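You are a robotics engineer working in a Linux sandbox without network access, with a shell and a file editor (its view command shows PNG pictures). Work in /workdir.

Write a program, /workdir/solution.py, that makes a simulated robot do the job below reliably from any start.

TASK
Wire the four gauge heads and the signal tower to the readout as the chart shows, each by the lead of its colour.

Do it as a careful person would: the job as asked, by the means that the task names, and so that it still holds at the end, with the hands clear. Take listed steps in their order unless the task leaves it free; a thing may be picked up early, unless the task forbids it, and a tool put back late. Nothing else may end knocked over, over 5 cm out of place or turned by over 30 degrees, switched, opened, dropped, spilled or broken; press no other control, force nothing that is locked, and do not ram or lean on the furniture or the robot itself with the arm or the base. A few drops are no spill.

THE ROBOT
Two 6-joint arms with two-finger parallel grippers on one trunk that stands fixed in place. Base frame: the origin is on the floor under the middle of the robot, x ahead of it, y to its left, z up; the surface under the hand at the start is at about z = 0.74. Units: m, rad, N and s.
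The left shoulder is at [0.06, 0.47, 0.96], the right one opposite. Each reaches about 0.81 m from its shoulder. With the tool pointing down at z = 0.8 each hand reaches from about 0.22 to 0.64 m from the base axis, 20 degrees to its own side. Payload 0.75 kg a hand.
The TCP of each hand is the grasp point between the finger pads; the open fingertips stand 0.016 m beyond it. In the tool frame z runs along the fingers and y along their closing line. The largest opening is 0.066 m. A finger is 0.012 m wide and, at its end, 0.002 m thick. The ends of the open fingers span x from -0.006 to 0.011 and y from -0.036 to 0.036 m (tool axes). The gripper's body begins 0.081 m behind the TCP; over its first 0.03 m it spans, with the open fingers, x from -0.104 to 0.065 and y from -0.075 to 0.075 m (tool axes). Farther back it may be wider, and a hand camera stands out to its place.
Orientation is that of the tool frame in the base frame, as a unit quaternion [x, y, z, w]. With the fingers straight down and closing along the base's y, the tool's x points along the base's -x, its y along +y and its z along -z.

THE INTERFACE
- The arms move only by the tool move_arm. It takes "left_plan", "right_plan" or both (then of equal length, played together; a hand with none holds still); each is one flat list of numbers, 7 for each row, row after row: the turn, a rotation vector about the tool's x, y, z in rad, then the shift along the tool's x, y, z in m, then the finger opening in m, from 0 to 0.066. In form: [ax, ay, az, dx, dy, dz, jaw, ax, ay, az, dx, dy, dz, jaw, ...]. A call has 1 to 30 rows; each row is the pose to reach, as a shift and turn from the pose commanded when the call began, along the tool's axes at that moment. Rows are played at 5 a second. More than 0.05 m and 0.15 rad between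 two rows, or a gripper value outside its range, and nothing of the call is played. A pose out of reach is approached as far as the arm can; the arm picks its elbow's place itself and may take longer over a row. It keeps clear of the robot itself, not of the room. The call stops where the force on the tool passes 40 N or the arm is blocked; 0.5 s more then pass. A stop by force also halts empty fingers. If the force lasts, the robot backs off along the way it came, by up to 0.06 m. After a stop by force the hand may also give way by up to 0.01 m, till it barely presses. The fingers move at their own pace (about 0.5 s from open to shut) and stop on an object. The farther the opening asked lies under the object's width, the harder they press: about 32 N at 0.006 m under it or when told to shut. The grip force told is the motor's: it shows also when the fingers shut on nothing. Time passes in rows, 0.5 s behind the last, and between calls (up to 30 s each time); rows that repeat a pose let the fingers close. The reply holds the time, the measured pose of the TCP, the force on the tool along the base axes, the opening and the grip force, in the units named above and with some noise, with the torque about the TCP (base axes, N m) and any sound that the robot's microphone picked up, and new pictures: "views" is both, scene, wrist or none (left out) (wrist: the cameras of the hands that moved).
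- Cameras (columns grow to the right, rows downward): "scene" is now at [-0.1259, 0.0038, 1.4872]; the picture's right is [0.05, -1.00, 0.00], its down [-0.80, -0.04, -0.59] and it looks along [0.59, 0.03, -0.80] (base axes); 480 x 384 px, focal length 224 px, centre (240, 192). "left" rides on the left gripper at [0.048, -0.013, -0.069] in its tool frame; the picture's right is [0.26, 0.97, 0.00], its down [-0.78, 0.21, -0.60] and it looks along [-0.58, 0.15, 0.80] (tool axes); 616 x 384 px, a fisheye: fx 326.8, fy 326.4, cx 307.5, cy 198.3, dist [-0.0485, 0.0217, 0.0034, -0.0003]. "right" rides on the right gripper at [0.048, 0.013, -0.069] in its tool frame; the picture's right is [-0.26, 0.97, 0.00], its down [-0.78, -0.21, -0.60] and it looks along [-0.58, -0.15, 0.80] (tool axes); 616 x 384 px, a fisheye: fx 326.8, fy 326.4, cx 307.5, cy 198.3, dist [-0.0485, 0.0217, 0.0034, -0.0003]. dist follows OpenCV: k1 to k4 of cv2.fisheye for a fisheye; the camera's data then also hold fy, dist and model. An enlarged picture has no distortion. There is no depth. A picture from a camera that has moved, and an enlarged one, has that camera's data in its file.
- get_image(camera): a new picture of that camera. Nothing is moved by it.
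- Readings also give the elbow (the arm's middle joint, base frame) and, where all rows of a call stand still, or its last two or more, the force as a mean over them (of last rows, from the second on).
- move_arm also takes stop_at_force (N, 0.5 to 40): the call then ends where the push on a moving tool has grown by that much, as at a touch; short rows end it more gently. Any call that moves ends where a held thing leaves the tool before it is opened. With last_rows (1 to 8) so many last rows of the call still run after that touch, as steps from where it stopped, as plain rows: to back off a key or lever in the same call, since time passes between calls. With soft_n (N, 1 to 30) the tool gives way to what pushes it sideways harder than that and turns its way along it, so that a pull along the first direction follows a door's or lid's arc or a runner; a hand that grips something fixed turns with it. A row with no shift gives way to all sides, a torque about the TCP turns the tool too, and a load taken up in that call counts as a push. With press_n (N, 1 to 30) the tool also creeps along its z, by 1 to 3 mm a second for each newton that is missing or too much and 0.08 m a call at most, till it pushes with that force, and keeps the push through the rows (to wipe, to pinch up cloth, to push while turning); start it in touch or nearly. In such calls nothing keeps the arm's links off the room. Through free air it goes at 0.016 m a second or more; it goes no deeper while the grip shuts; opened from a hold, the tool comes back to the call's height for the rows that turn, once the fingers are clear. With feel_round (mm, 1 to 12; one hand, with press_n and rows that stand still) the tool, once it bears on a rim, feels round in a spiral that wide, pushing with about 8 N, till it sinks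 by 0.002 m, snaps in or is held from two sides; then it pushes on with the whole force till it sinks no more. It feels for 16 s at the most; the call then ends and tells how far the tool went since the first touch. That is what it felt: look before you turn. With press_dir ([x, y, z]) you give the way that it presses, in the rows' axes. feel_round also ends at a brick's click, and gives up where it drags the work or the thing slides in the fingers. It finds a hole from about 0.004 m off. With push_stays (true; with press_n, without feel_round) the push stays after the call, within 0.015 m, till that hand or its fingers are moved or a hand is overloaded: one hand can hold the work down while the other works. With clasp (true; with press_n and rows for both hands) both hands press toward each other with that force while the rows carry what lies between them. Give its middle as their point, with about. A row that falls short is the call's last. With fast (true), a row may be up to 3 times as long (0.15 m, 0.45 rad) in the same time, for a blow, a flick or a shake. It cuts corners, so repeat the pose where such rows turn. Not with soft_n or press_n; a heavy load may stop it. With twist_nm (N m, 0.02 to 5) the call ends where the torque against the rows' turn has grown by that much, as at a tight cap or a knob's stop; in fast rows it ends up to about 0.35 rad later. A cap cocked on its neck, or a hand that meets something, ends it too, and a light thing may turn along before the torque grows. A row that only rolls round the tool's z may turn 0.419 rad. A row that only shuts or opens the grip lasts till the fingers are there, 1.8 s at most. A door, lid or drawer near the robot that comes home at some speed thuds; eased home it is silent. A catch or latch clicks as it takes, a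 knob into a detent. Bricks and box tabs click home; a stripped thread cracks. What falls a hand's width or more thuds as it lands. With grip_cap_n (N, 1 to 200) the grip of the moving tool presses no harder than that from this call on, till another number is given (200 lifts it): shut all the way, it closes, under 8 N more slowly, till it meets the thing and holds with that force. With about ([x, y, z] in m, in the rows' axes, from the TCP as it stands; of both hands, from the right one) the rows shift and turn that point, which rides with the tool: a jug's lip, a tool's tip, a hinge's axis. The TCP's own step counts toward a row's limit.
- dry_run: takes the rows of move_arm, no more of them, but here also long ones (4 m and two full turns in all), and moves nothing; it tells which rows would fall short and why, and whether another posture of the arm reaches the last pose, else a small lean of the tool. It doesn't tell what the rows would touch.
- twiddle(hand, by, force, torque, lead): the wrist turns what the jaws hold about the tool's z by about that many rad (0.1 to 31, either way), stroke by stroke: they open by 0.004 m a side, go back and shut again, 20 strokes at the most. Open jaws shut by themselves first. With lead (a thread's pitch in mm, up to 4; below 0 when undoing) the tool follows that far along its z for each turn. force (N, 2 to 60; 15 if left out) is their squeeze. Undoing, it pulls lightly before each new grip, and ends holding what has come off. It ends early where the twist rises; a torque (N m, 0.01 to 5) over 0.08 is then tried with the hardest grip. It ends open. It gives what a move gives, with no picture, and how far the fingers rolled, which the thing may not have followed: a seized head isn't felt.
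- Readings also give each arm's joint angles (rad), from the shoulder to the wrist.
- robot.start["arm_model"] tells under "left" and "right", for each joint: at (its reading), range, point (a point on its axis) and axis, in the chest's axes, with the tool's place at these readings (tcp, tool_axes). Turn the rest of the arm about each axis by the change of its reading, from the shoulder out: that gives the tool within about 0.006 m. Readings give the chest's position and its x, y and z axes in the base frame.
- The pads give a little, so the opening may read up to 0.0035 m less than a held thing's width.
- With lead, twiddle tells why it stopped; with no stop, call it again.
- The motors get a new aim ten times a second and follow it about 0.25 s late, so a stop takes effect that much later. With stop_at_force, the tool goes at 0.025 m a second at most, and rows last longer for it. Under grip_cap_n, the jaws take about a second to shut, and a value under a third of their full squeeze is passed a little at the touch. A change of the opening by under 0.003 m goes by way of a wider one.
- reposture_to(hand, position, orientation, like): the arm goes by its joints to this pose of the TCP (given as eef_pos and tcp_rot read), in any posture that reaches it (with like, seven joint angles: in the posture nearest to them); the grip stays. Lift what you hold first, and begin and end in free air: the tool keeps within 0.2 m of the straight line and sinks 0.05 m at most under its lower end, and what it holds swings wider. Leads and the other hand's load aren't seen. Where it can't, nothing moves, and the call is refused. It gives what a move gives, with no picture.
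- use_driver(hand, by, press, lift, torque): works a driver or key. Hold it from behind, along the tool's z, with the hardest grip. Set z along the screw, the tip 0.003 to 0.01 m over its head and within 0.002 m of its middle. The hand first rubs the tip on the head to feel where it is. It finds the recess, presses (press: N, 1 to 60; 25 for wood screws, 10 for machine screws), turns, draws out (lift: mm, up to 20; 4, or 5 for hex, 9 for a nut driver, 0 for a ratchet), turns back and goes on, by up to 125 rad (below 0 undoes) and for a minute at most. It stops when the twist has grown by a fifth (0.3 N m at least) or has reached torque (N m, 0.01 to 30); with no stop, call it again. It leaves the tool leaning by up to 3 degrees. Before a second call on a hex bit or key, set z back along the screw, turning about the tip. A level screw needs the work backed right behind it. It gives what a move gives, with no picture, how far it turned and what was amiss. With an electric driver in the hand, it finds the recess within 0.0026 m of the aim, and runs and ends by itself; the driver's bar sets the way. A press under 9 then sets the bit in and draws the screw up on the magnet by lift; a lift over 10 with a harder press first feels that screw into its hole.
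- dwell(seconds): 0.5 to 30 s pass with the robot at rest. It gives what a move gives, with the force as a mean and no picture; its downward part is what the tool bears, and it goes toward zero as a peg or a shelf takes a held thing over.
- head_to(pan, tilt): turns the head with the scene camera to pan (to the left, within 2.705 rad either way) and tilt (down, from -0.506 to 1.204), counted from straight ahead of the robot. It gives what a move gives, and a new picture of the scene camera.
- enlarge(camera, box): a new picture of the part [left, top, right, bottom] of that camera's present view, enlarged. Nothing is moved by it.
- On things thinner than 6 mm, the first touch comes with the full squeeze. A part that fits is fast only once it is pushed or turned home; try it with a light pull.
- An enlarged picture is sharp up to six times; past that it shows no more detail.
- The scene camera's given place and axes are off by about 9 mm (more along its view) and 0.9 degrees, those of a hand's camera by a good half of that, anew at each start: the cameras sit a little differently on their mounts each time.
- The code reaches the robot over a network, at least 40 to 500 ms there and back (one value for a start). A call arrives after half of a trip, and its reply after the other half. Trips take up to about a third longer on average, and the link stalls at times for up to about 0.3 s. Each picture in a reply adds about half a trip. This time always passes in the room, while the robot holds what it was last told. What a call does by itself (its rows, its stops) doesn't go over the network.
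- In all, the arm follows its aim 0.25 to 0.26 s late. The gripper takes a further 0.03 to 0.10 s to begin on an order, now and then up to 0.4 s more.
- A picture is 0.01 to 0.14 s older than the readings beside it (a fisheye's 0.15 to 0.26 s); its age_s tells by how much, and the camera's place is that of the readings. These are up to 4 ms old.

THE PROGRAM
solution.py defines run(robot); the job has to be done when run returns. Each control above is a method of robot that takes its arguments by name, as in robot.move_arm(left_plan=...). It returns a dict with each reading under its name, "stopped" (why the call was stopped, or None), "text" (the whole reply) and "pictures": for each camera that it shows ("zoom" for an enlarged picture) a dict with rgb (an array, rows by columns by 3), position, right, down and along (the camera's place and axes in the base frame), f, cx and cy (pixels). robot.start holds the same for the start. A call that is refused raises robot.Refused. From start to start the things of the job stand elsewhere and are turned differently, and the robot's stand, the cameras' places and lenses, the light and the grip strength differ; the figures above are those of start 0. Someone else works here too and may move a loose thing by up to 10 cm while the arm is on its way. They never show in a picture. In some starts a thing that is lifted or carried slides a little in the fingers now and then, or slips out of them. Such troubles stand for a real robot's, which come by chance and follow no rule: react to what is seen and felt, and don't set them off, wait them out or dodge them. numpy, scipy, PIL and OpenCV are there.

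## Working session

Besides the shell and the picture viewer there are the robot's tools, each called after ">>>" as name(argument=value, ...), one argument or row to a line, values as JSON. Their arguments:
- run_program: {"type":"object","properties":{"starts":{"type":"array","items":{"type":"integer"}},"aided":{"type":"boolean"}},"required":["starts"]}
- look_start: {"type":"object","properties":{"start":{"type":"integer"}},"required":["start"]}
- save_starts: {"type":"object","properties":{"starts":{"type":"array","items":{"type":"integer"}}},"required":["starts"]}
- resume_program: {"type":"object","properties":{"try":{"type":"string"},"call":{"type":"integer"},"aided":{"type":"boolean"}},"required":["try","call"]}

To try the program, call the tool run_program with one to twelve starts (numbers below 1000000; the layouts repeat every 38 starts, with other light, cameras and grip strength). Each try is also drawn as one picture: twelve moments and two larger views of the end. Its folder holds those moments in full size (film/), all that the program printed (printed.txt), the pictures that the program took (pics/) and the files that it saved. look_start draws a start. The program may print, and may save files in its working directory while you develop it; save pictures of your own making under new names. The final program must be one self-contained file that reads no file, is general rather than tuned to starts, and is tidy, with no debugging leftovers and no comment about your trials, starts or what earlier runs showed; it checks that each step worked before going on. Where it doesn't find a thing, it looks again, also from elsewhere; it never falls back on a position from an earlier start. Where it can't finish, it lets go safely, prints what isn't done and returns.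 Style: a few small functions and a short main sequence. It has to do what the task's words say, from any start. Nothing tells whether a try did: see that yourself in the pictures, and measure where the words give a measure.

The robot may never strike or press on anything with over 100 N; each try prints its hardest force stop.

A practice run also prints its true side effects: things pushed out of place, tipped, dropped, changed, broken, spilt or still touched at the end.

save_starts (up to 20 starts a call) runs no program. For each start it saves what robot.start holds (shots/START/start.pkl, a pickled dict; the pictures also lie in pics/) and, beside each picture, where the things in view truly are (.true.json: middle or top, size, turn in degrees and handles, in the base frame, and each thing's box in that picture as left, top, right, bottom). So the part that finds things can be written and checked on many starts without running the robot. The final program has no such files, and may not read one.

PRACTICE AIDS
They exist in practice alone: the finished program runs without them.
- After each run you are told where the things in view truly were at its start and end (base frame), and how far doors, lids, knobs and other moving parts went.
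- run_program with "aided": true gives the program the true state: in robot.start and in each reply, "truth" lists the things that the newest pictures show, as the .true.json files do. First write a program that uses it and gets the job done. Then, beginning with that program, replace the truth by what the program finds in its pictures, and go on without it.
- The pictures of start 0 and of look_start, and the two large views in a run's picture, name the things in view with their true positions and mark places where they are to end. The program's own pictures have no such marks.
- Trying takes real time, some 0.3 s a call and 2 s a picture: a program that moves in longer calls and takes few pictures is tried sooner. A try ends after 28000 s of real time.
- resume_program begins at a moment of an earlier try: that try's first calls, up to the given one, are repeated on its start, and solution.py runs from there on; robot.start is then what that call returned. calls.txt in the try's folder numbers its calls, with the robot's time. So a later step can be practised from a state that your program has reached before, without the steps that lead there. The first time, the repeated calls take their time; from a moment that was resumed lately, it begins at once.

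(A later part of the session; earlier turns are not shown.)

```bash
cd /workdir && ./build.sh && cat src/a_geometry.py src/b_vision.py
```

```text
1727 solution.py
"""Wires the gauge heads and the signal tower to the readout as the chart shows.

Poses are 4x4 matrices in the base frame. A socket's frame lies in its mouth, x pointing
inward. A plug's frame lies in its front face, x along the pin, so the two coincide once the
plug is home. A hand's frame lies between the fingertips, x away from its camera, z up the fingers.
"""
import itertools
import re
from collections.abc import Callable
from contextlib import suppress
from dataclasses import dataclass
from functools import cache

import cv2
import numpy as np
from scipy.optimize import least_squares, linear_sum_assignment
from scipy.spatial.transform import Rotation

TABLE_Z = 0.74
SOCKET_Z = TABLE_Z + 0.03
PLATFORM_EDGE, PLATFORM_Z = 0.18, 0.835
PIN, BODY, BOOT, CABLE = 0.013, 0.028, 0.010, 0.45
PLUG_RADIUS, PORT_PITCH = 0.00735, 0.046
PORT_RING = ((0.0091, -1),)                # (radius, +1 if lighter inside) on the readout
HEAD_RING = ((0.0086, 1), (0.0064, -1))    # the same on a gauge head or the tower
HUES = {"red": 0, "yellow": 48, "green": 135, "blue": 218}
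COLOURS = (*HUES, "black")

# Shapes are boxes, each (low corner, high corner) in the frame of the socket.
READOUT_SHAPE = ((0, -0.125, -0.03), (0.12, 0.125, 0.09))
PLUG_SHAPE = ((-0.05, -0.008, -0.008), (0, 0.008, 0.008))
LOW_HEAD = [((0, -0.044, -0.03), (0.089, 0.044, 0.04)), ((0.02, -0.04, 0), (0.07, 0.04, 0.064)),
            ((0.037, -0.008, 0), (0.053, 0.008, 0.085))]
TALL_HEAD = LOW_HEAD[:2] + [((0.022, -0.021, 0), (0.088, 0.021, 0.118))]
HEAD_MIDDLE = (0.045, 0, 0)
TOWER = [((0, -0.029, -0.03), (0.089, 0.029, 0.04)), ((0.027, -0.018, 0), (0.063, 0.018, 0.118))]


class Setback(Exception):
    """A step did not work; the job goes on from a fresh look."""


# ---------------------------------------------------------------- geometry

def frame(turn=(0, 0, 0), place=(0, 0, 0)):
    result = np.eye(4)
    result[:3, :3] = cv2.Rodrigues(np.asarray(turn, float))[0]
    result[:3, 3] = place
    return result


def pose(x=0.0, y=0.0, z=0.0, yaw=0.0, roll=0.0, tilt=0.0):
    """Angles in degrees; a positive tilt raises the x axis."""
    turn = Rotation.from_euler("ZXY", [yaw, roll, -tilt], degrees=True)
    return frame(turn.as_rotvec(), (x, y, z))


def turn_of(matrix):
    return Rotation.from_matrix(matrix[:3, :3]).as_rotvec()


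def yaw_of(matrix):
    return np.degrees(np.arctan2(matrix[1, 0], matrix[0, 0]))


def apply(matrix, points):
    return np.asarray(points) @ matrix[:3, :3].T + matrix[:3, 3]


def distance(a, b):
    return np.linalg.norm(a[:3, 3] - b[:3, 3])


def unit(vectors):
    return vectors / (np.linalg.norm(vectors, axis=-1, keepdims=True) + 1e-12)


def lattice(xs, ys, zs=(0.0,)):
    return np.array(list(itertools.product(xs, ys, zs)), float)


def circles(*sections):
    """Points on circles about the x axis, each given as (x, radius)."""
    angles = np.linspace(0, 2 * np.pi, 72, endpoint=False)
    return np.vstack([np.stack([np.full(72, x), r * np.cos(angles), r * np.sin(angles)], 1)
                      for x, r in sections])


def levelled(matrix):
    return pose(*matrix[:3, 3], yaw_of(matrix))


def middle_of(plug):
    return apply(plug, (-BODY / 2, 0, 0))


def between(start, end, step):
    """Evenly spaced poses after start, up to end."""
    turn, shift = turn_of(inverse(start) @ end), (inverse(start) @ end)[:3, 3]
    count = int(max(np.linalg.norm(shift) / step, np.linalg.norm(turn) / 0.14)) + 1
    return [start @ frame(turn * k / count, shift * k / count) for k in range(1, count + 1)]


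def clearance(points, boxes):
    """The least distance from points to boxes, each (pose, low corner, high corner); below 0 inside."""
    least = np.inf
    for at, low, high in boxes:
        local = apply(inverse(at), points)
        beyond = np.maximum(low - local, local - high)
        gaps = np.linalg.norm(np.maximum(beyond, 0), axis=-1) + np.minimum(beyond.max(-1), 0)
        least = np.minimum(least, gaps.min(-1))
    return least


inverse = np.linalg.inv


# ---------------------------------------------------------------- pictures

def given_pose(picture):
    result = frame(place=picture["position"])
    axes = np.array([picture["right"], picture["down"], picture["along"]]).T
    result[:3, :3] = Rotation.from_matrix(axes).as_matrix()
    return result


class View:
    """A picture with its lens and the pose of its camera."""

    def __init__(self, picture, camera):
        self.rgb = np.asarray(picture["rgb"], np.float32)
        self.camera = camera
        self.focal = np.array([picture["f"], picture.get("fy", picture["f"])])
        self.centre = np.array([picture["cx"], picture["cy"]]) - 0.5
        self.fisheye = picture["dist"] if picture.get("model") == "fisheye" else None

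    def stretch(self, angle):
        return np.polyval([*self.fisheye[::-1], 1], angle ** 2)

    def project(self, points):
        local = apply(inverse(self.camera), points)
        across, depth = local[..., :2], local[..., 2:]
        if self.fisheye is None:
            return self.centre + self.focal * across / np.maximum(depth, 1e-3)
        angle = np.arctan2(np.linalg.norm(across, axis=-1, keepdims=True), depth)
        return self.centre + self.focal * unit(across) * angle * self.stretch(angle)

    def rays(self, pixels):
        """Unit directions in the camera's frame."""
        flat = (np.asarray(pixels) - self.centre) / self.focal
        radius = np.linalg.norm(flat, axis=-1, keepdims=True)
        angle = np.arctan(radius)
        if self.fisheye is not None:
            for _ in range(8):
                angle = radius / self.stretch(angle)
        return np.concatenate([unit(flat) * np.sin(angle), np.cos(angle)], -1)

    def on_level(self, pixel, z):
        ray = self.camera[:3, :3] @ self.rays(pixel)
        return self.camera[:3, 3] + ray * (z - self.camera[2, 3]) / min(ray[2], -1e-3)

    def plane(self, corner, right, down, size):
        """The picture as it lies on a plane; right and down are the steps of one pixel."""
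        columns, rows = np.meshgrid(np.arange(size[0]), np.arange(size[1]))
        points = corner + columns[..., None] * np.array(right) + rows[..., None] * np.array(down)
        return cv2.remap(self.rgb, self.project(points).astype(np.float32), None, cv2.INTER_LINEAR)


def sample(image, pixels):
    return cv2.remap(image, pixels.astype(np.float32), None, cv2.INTER_LINEAR,
                     borderMode=cv2.BORDER_REPLICATE)


def blur(image, sigma):
    return cv2.GaussianBlur(image.astype(np.float32), (0, 0), sigma)


def ramp(values, zero, one):
    return np.clip((values - zero) / (one - zero), 0, 1).astype(np.float32)


def morph(mask, operation, size):
    kernel = cv2.getStructuringElement(cv2.MORPH_ELLIPSE, (size, size))
    return cv2.morphologyEx(mask.astype(np.uint8), operation, kernel) > 0


def blobs(mask):
    """The label image, and (label, left, top, width, height, area) of each connected part."""
    count, labels, stats, _ = cv2.connectedComponentsWithStats(mask.astype(np.uint8))
    return labels, [(k, *stats[k]) for k in range(1, count)]


def likeness(rgb, colour):
    """From 0 to 1: how much each pixel looks like a lead of that colour."""
    hue, saturation, value = cv2.split(cv2.cvtColor(rgb, cv2.COLOR_RGB2HSV))
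    strength = saturation * value / (value + 6)
    if colour == "black":
        return ramp(value / (np.percentile(value[::4, ::4], 93) + 1), 0.62, 0.2) * ramp(strength, 0.5, 0.33)
    off = np.abs((hue - HUES[colour] + 180) % 360 - 180)
    floor = 0.45 if colour == "yellow" else 0.33
    return ramp(strength, floor, floor + 0.28) * ramp(off, 32, 22)


# ---------------------------------------------------------------- fitting shapes to edges

def outline(view, at, corners, count=72):
    """Points round the silhouette of a convex shape, and their outward normals in the picture."""
    pixels = view.project(apply(at, corners))
    ring = cv2.convexHull(pixels.astype(np.float32), returnPoints=False).ravel()
    ring = np.append(ring, ring[0])
    walked = np.r_[0, np.cumsum(np.linalg.norm(np.diff(pixels[ring], axis=0), axis=1))]
    stops = np.linspace(0, walked[-1], count, endpoint=False)
    points = np.stack([np.interp(stops, walked, corners[ring, k]) for k in range(3)], 1)
    pixels = view.project(apply(at, points))
    normals = unit((np.roll(pixels, -1, 0) - np.roll(pixels, 1, 0))[:, ::-1] * (1, -1))
    return points, normals * np.sign(np.sum(normals * (pixels - pixels.mean(0))))


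def search_shape(view, parts, guess, spread, scale):
    """The change of pose, in units of spread, that gives the most contrast across the outlines."""
    rng = np.random.default_rng(0)
    edges = [(*outline(view, guess, corners, 36), blur(field, max(0.6, 0.0005 * scale)))
             for corners, field in parts]
    best = np.zeros((1, 6))
    for width, count in ((1.2, 4000), (0.35, 1500), (0.12, 1000)):
        tries = best[np.arange(count) % len(best)] + rng.normal(0, width, (count, 6))
        tries[:len(best)] = best
        tries *= spread > 0
        turns = Rotation.from_rotvec(tries[:, :3] * spread[:3]).as_matrix()
        score = -0.003 * np.sum(tries ** 2, 1)
        for points, normals, field in edges:
            moved = points @ turns.transpose(0, 2, 1) + (tries[:, 3:] * spread[3:])[:, None]
            pixels, step = view.project(apply(guess, moved)), normals * max(1.2, 0.001 * scale)
            contrast = sample(field, pixels - step) - sample(field, pixels + step)
            score += np.clip(contrast, -0.1, 0.6).mean(1) / len(edges)
        best = tries[np.argsort(-score)[:20]]
    return best[0]


def nearest_edges(field, pixels, normals, reach):
    """How far along each normal the field falls most steeply, and by how much it falls there."""
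    steps = np.linspace(-reach, reach, 41)
    line = pixels[:, None] + normals[:, None] * steps[:, None]
    fall = sample(field, line - normals[:, None]) - sample(field, line + normals[:, None])
    peak = np.argmax(np.sqrt(np.maximum(fall, 0)) * (1 - 0.3 * (steps / reach) ** 2), 1)
    for _ in range(4):
        near = np.clip(peak[:, None] + (-1, 0, 1), 0, 40)
        peak = np.clip(peak + np.argmax(np.take_along_axis(fall, near, 1), 1) - 1, 0, 40)
    return steps[peak], fall[np.arange(len(peak)), peak] * (peak % 40 > 0)


def fit_shape(view, parts, guess, spread):
    """Fits convex parts, each (corners, field that is high inside it), near a guessed pose.

    spread holds the doubt about the guess: three turns and three shifts in its own axes.
    Returns the pose and the share of the outline that lies on an edge.
    """
    spread = np.array(spread, float)
    scale = view.focal[0] / distance(view.camera, guess)
    tolerance = max(0.5, 0.00022 * scale)

    def placed(change):
        return guess @ frame(*np.split(change * spread, 2))

    change = search_shape(view, parts, guess, spread, scale)
    fields = [blur(field, max(0.5, 0.00008 * scale)) for _, field in parts]
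    for reach in (0.0014, 0.001, 0.001, 0.0007, 0.0007, 0.0006, 0.0006):
        normal, pull, found = np.eye(6), -change, []
        for (corners, _), field in zip(parts, fields):
            points, normals = outline(view, placed(change), corners)
            pixels = view.project(apply(placed(change), points))
            miss, fall = nearest_edges(field, pixels, normals, max(2.0, reach * scale))
            nudged = [view.project(apply(placed(change + d), points)) for d in np.eye(6) * 1e-3]
            slopes = np.sum((np.array(nudged) - pixels) * normals, 2) * 1e3
            weight = np.clip(fall / 0.08 - 0.4, 0, 1) / (1 + (miss / tolerance) ** 2)
            weighted = slopes * weight / tolerance ** 2
            normal, pull = normal + weighted @ slopes.T, pull + weighted @ miss
            found.append((fall > 0.05) & (np.abs(miss) < 1.6 * tolerance))
        change = change + np.linalg.solve(normal, pull)
    return placed(change), np.mean(found)


def fit_ring(view, ring, guess, spread):
    grey = view.rgb.mean(2)
    around = sample(grey, view.project(apply(guess, circles((0, 0.004), (0, 0.008), (0, 0.012))))[None])
    grey = grey / (np.percentile(around, 95) + 5)
    return fit_shape(view, [(circles((0, r)), sign * grey) for r, sign in ring], guess, spread)


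def fit_plug(view, colour, guess, spread):
    bevel = 0.0007
    body = circles((0, PLUG_RADIUS - bevel), (-bevel, PLUG_RADIUS),
                   (bevel - BODY, PLUG_RADIUS), (-BODY, PLUG_RADIUS - bevel))
    boot = circles((-BODY, 0.0051), (-BODY - BOOT, 0.0032))
    dark = -0.6 * np.log(view.rgb.max(2) + 12)
    field = dark if colour == "black" else likeness(view.rgb, colour)
    return fit_shape(view, [(body, field), (boot, dark)], guess, spread)


# ---------------------------------------------------------------- sockets, labels and the chart

@dataclass(eq=False)
class Socket:
    at: np.ndarray
    ring: tuple
    word: np.ndarray
    shape: list
    colour: str = ""
    done: bool = False
    lost: bool = False             # it may have moved since it was last seen
    origin: np.ndarray = None      # where it stood at first
    patience: int = 5              # how many more times it may be moved


def ring_marks(view):
    """(kind of ring, middle pixel, long diameter) of all that is shaped like a socket's ring."""
    grey = blur(view.rgb.mean(2), 0.5)
    ground = cv2.medianBlur(np.clip(grey, 0, 255).astype(np.uint8), 61) + 2.0
    ratio = cv2.resize(grey / ground, None, fx=2, fy=2, interpolation=cv2.INTER_CUBIC)
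    masks = [(HEAD_RING, ratio > level) for level in (1.5, 1.25, 1.8, 1.05, 0.85)]
    masks += [(PORT_RING, ratio < level) for level in (0.7, 0.55, 0.85)]
    marks = []
    for ring, mask in masks:
        contours, links = cv2.findContours(mask.astype(np.uint8), cv2.RETR_CCOMP, cv2.CHAIN_APPROX_NONE)
        for k, contour in enumerate(contours):
            if links[0, k, 3] >= 0 or not 45 < len(contour) < 400:
                continue
            middle, (short, long), angle = cv2.fitEllipse(contour)
            local = (contour[:, 0] - middle) @ frame((0, 0, np.radians(angle)))[:2, :2]
            if not short > 0.3 * long or np.std(np.linalg.norm(2 * local / (short, long), axis=1)) > 0.05:
                continue
            pixel = np.array(middle) / 2 - 0.25
            if all(np.linalg.norm(pixel - other) > 5 or long / 2 > 1.2 * size for _, other, size in marks):
                marks.append((ring, pixel, long / 2))
    return marks


def word_image(ink, shortest):
    """The letters in a patch of ink, levelled and scaled to one size; None if there are none."""
    ink = np.clip(ink / (np.percentile(ink, 99) + 1e-6), 0, 1).astype(np.float32)
    labels, parts = blobs(ink > 0.5)
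    letters = np.isin(labels, [k for k, x, y, w, h, area in parts
                               if h >= shortest and area > 0.2 * w * h and min(x, y) > 0
                               and x + w < ink.shape[1] and y + h < ink.shape[0]])
    rows, columns = np.nonzero(letters)
    if len(rows) < 3 * shortest ** 2:
        return None
    slope = min(np.linspace(-0.3, 0.3, 61),
                key=lambda s: np.ptp(np.percentile(rows - s * columns, (3, 97))))
    top, bottom = np.percentile(rows - slope * columns, (2, 98))
    left, right = np.percentile(columns, (0.3, 99.7))
    x, y = np.meshgrid(left + (right - left) * np.linspace(-0.03, 1.03, 120),
                       top + (bottom - top) * np.linspace(-0.1, 1.1, 24))
    return blur(sample(ink, np.dstack([x, y + slope * x])), 1.0)


def word_match(a, b):
    scores = []
    for slant in np.linspace(-0.4, 0.4, 9):
        shear = np.array([[1, slant, 3 - 12 * slant], [0, 1, 1]])
        scores.append(cv2.matchTemplate(cv2.warpAffine(a, shear, (126, 26)), b, cv2.TM_CCOEFF_NORMED).max())
    return max(scores)


def read_label(view, at, ring):
    half, step = (0.025 if ring is PORT_RING else 0.05), 0.0004
    grey = view.plane(apply(at, (0, half, 0.036)), -step * at[:3, 1], (0, 0, -step),
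                      (int(2 * half / step), 72)).mean(2)
    operation = cv2.MORPH_BLACKHAT if ring is PORT_RING else cv2.MORPH_TOPHAT
    return word_image(cv2.morphologyEx(grey, operation, np.ones((17, 17), np.uint8)), 10)


def shape_behind(view, at):
    """The shape of a socket's device, by what stands on its housing."""
    lamp, arm, housing = (sample(view.rgb, view.project(apply(at, points))[None]) + 1 for points in (
        lattice((0.045,), (-0.008, 0, 0.008), np.linspace(0.06, 0.11, 8)),
        lattice((0.07, 0.075, 0.08), (-0.01, -0.008, 0.008, 0.01), (0.075, 0.08)),
        lattice((0.005, 0.01), (-0.025, -0.02, 0.02, 0.025), (0.04,))))
    if sum(likeness(lamp, colour).mean() for colour in ("red", "green")) > 0.5:
        return TOWER
    warmth = [np.median(rgb[..., 0] / rgb[..., 2]) for rgb in (arm, housing)]
    return LOW_HEAD if warmth[0] > 1.3 * warmth[1] else TALL_HEAD


def find_sockets(view):
    """The empty sockets that show clearly, from left to right."""
    fits, sockets = [], []
    for ring, pixel, diameter in ring_marks(view):
        place = view.on_level(pixel, SOCKET_Z)
        size = diameter / view.focal[0] * np.linalg.norm(place - view.camera[:3, 3])
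        if 0.014 < size < 0.025 and 0.3 < place[0] < 0.8 and abs(place[1]) < 0.7:
            fits += [(*fit_ring(view, ring, pose(*place, yaw), (0, 0, 0.25, 0.001, 0.001, 0)), ring)
                     for yaw in (-20, 20)]
    for at, found, ring in sorted(fits, key=lambda fit: -fit[1]):
        hole = sample(view.rgb, view.project(apply(at, circles((0, 0.003))))[None])
        if (found > 0.72 and abs(yaw_of(at)) < 65 and all(distance(at, other.at) > 0.02 for other in sockets)
                and (hole.mean() < 60 or all(likeness(hole, colour).mean() < 0.5 for colour in HUES))):
            sockets.append(Socket(at, ring, read_label(view, at, ring), shape_behind(view, at)))
    return sorted((socket for socket in sockets if socket.word is not None), key=lambda socket: -socket.at[1, 3])


def facing(left, right):
    """The pose midway between two sockets of one face."""
    (x, y, _), middle = (left.at - right.at)[:3, 3], (left.at + right.at)[:3, 3] / 2
    return left.at if left is right else pose(*middle, np.degrees(np.arctan2(-x, y)))


def find_ports(view, sockets):
    """The readout's row of sockets, filled in where a lead covers a part of a ring."""
    rings = [socket for socket in sockets if socket.ring is PORT_RING]
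    pairs = [(a, b) for a, b in zip(rings, rings[1:]) if abs(distance(a.at, b.at) - PORT_PITCH) < 0.006]
    if not pairs:
        return []
    left, right = pairs[len(pairs) // 2]
    fits = [fit_ring(view, PORT_RING, facing(left, right) @ pose(y=-k * distance(left.at, right.at)),
                     (0, 0, 0.02, 0.002, 0.002, 0)) for k in np.arange(-3.5, 4)]
    row = max((fits[k:k + len(COLOURS)] for k in range(4)), key=lambda row: sum(found for _, found in row))
    ports = [Socket(at, PORT_RING, read_label(view, at, PORT_RING), [READOUT_SHAPE])
             for at, found in row if found > 0.5]
    return [port for port in ports if port.word is not None]


def chart_word(grey, end, length, span):
    """The word beside one end of a drawn lead; span is how far it may reach, in lead lengths."""
    x, y = np.meshgrid(np.arange(*sorted((0, span)), 0.004), np.arange(-0.16, 0.12, 0.004))
    patch = blur(sample(grey, end + x[..., None] * length + y[..., None] * (0, length[0])), 1.2)
    ink = cv2.morphologyEx(patch, cv2.MORPH_BLACKHAT, np.ones((21, 21), np.uint8))
    for line in ((1, 41), (41, 1)):
        ink -= cv2.morphologyEx(ink, cv2.MORPH_OPEN, np.ones(line, np.uint8))
    return word_image(cv2.morphologyEx(ink, cv2.MORPH_OPEN, np.ones((3, 3), np.uint8)), 12)


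def read_chart(view, readout):
    """For each colour whose row shows: the words at the two ends of its drawn lead."""
    step = 0.0008
    rgb = view.plane(apply(readout, (0.2, 0.4, 0.36)), -step * readout[:3, 1], (0, 0, -step), (1000, 500))
    grey, rows = rgb.mean(2), {}
    for colour in COLOURS:
        mask = morph(likeness(rgb, colour) > 0.5, cv2.MORPH_OPEN, 3)
        labels, parts = blobs(mask)
        for k, _, _, width, height, area in parts:
            if not (100 < width < 280 and height < 0.45 * width and area < 0.08 * width ** 2):
                continue
            knobs, ends = blobs(morph(labels == k, cv2.MORPH_OPEN, 11))
            ends = sorted(tuple(np.argwhere(knobs == end[0]).mean(0)[::-1]) for end in ends)
            if len(ends) != 2 or ends[1][0] - ends[0][0] < 0.7 * width:
                continue
            middle, length = np.mean(ends, 0), 1.15 * np.subtract(ends[1], ends[0])
            words = (chart_word(grey, middle - length / 2, length, -0.85),
                     chart_word(grey, middle + length / 2, length, 0.47))
            if all(word is not None for word in words):
                rows[colour] = words
    return rows


# ---------------------------------------------------------------- leads on the bench

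class TopView:
    """Where each colour of lead shows on the bench, from above, at a pixel a millimetre."""

    CORNER = np.array([0.1, -0.7, TABLE_Z + PLUG_RADIUS])

    def __init__(self, view, boxes):
        rgb = view.plane(self.CORNER, (0.001, 0, 0), (0, 0.001, 0), (700, 1400))
        hidden = np.zeros(rgb.shape[:2], np.uint8)
        eye = view.camera[:3, 3]
        for at, low, high in boxes:
            rays = apply(at, lattice(*zip(low, high))) - eye
            shadow = eye + rays * (self.CORNER[2] - eye[2]) / np.minimum(rays[:, 2:], -0.01)
            cv2.fillConvexPoly(hidden, cv2.convexHull(self.pixels(shadow).astype(np.int32)), 1)
        middle = rgb[350:1050:4, 120:380:4].reshape(-1, 3)
        wood = np.median(middle[middle[:, 0] >= 0.6 * np.percentile(middle[:, 0], 97)], 0) + 1
        red, green, blue = cv2.split((blur(rgb, 0.8) + 2) / wood)
        self.bare = ramp(np.abs(np.log(blue / red)), 0.2, 0.1) * ramp(green, 0.2, 0.3)
        labels, parts = blobs(morph(morph(self.bare > 0.5, cv2.MORPH_OPEN, 5), cv2.MORPH_CLOSE, 9))
        self.inland = morph(np.isin(labels, [part[0] for part in parts if part[5] > 9000]), cv2.MORPH_CLOSE, 31)
        self.maps = {colour: likeness(rgb, colour) for colour in HUES}
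        plain, light = (1 - np.max(list(self.maps.values()), 0)) * (hidden == 0), np.max([red, green, blue], 0)
        thin = light / cv2.morphologyEx(np.minimum(light, 1.1), cv2.MORPH_CLOSE, np.ones((9, 9)))
        grey, lines = (1 - self.bare) * plain, ramp(thin, 0.7, 0.5) * cv2.erode(plain, np.ones((7, 7)))
        self.maps["black"] = np.maximum(grey * ramp(green, 0.65, 0.5), lines)
        self.metal = grey * ramp(green, 0.45, 0.6)
        self.clutter = np.max(list(self.maps.values()), 0)

    def pixels(self, points):
        return (points[..., :2] - self.CORNER[:2]) * 1000

    def mean(self, image, at, points):
        return float(sample(image, self.pixels(apply(at, points))[None]).mean())

    def plug_scores(self, colour, middles, yaw):
        own, turn = self.maps[colour], pose(yaw=yaw)[:2, :2]
        pattern = ((own, 1.0, range(-12, 13, 4), (-6, -3, 3, 6)),
                   (own, -0.5, range(-12, 13, 6), (-11, 11)),
                   (own, -0.3, (-21, -18, 18, 21), (-8, 8)),
                   (own, -0.4, (19, 22, 25), (-1, 1)),
                   (self.bare, 0.5, range(-24, 25, 12), (-13, 13)),
                   (self.metal, 0.3, (17, 20, 23), (-1, 1)),
                   (self.maps["black"], 0.3, (-22, -20, -18), (-2, 0, 2)),
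                   (own, 0.2, (-34, -31, -28), (0,)))
        return sum(weight * sample(image, middles[:, None] + lattice(xs, ys)[:, :2] @ turn.T).mean(1)
                   for image, weight, xs, ys in pattern)

    def plugs(self, colour):
        """Poses of the plugs of one colour, the clearest first."""
        thick = morph(morph(self.maps[colour] > 0.4, cv2.MORPH_CLOSE, 7), cv2.MORPH_OPEN, 7)
        middles = np.argwhere(thick & (self.inland | (colour != "black")))[:30000, ::-1]
        if not len(middles):
            return []
        yaws = np.arange(-180, 180, 5)
        scores = np.array([self.plug_scores(colour, middles, yaw) for yaw in yaws])
        found = []
        while scores.max() > 1.6:
            turn, k = np.unravel_index(scores.argmax(), scores.shape)
            found.append(pose(*(self.CORNER + (*middles[k] / 1000, 0)), yaws[turn]) @ pose(BODY / 2))
            scores[:, np.linalg.norm(middles - middles[k], axis=1) < 14] = 0
        return found


@dataclass(eq=False)
class Plug:
    at: np.ndarray
    colour: str
    top: TopView
```

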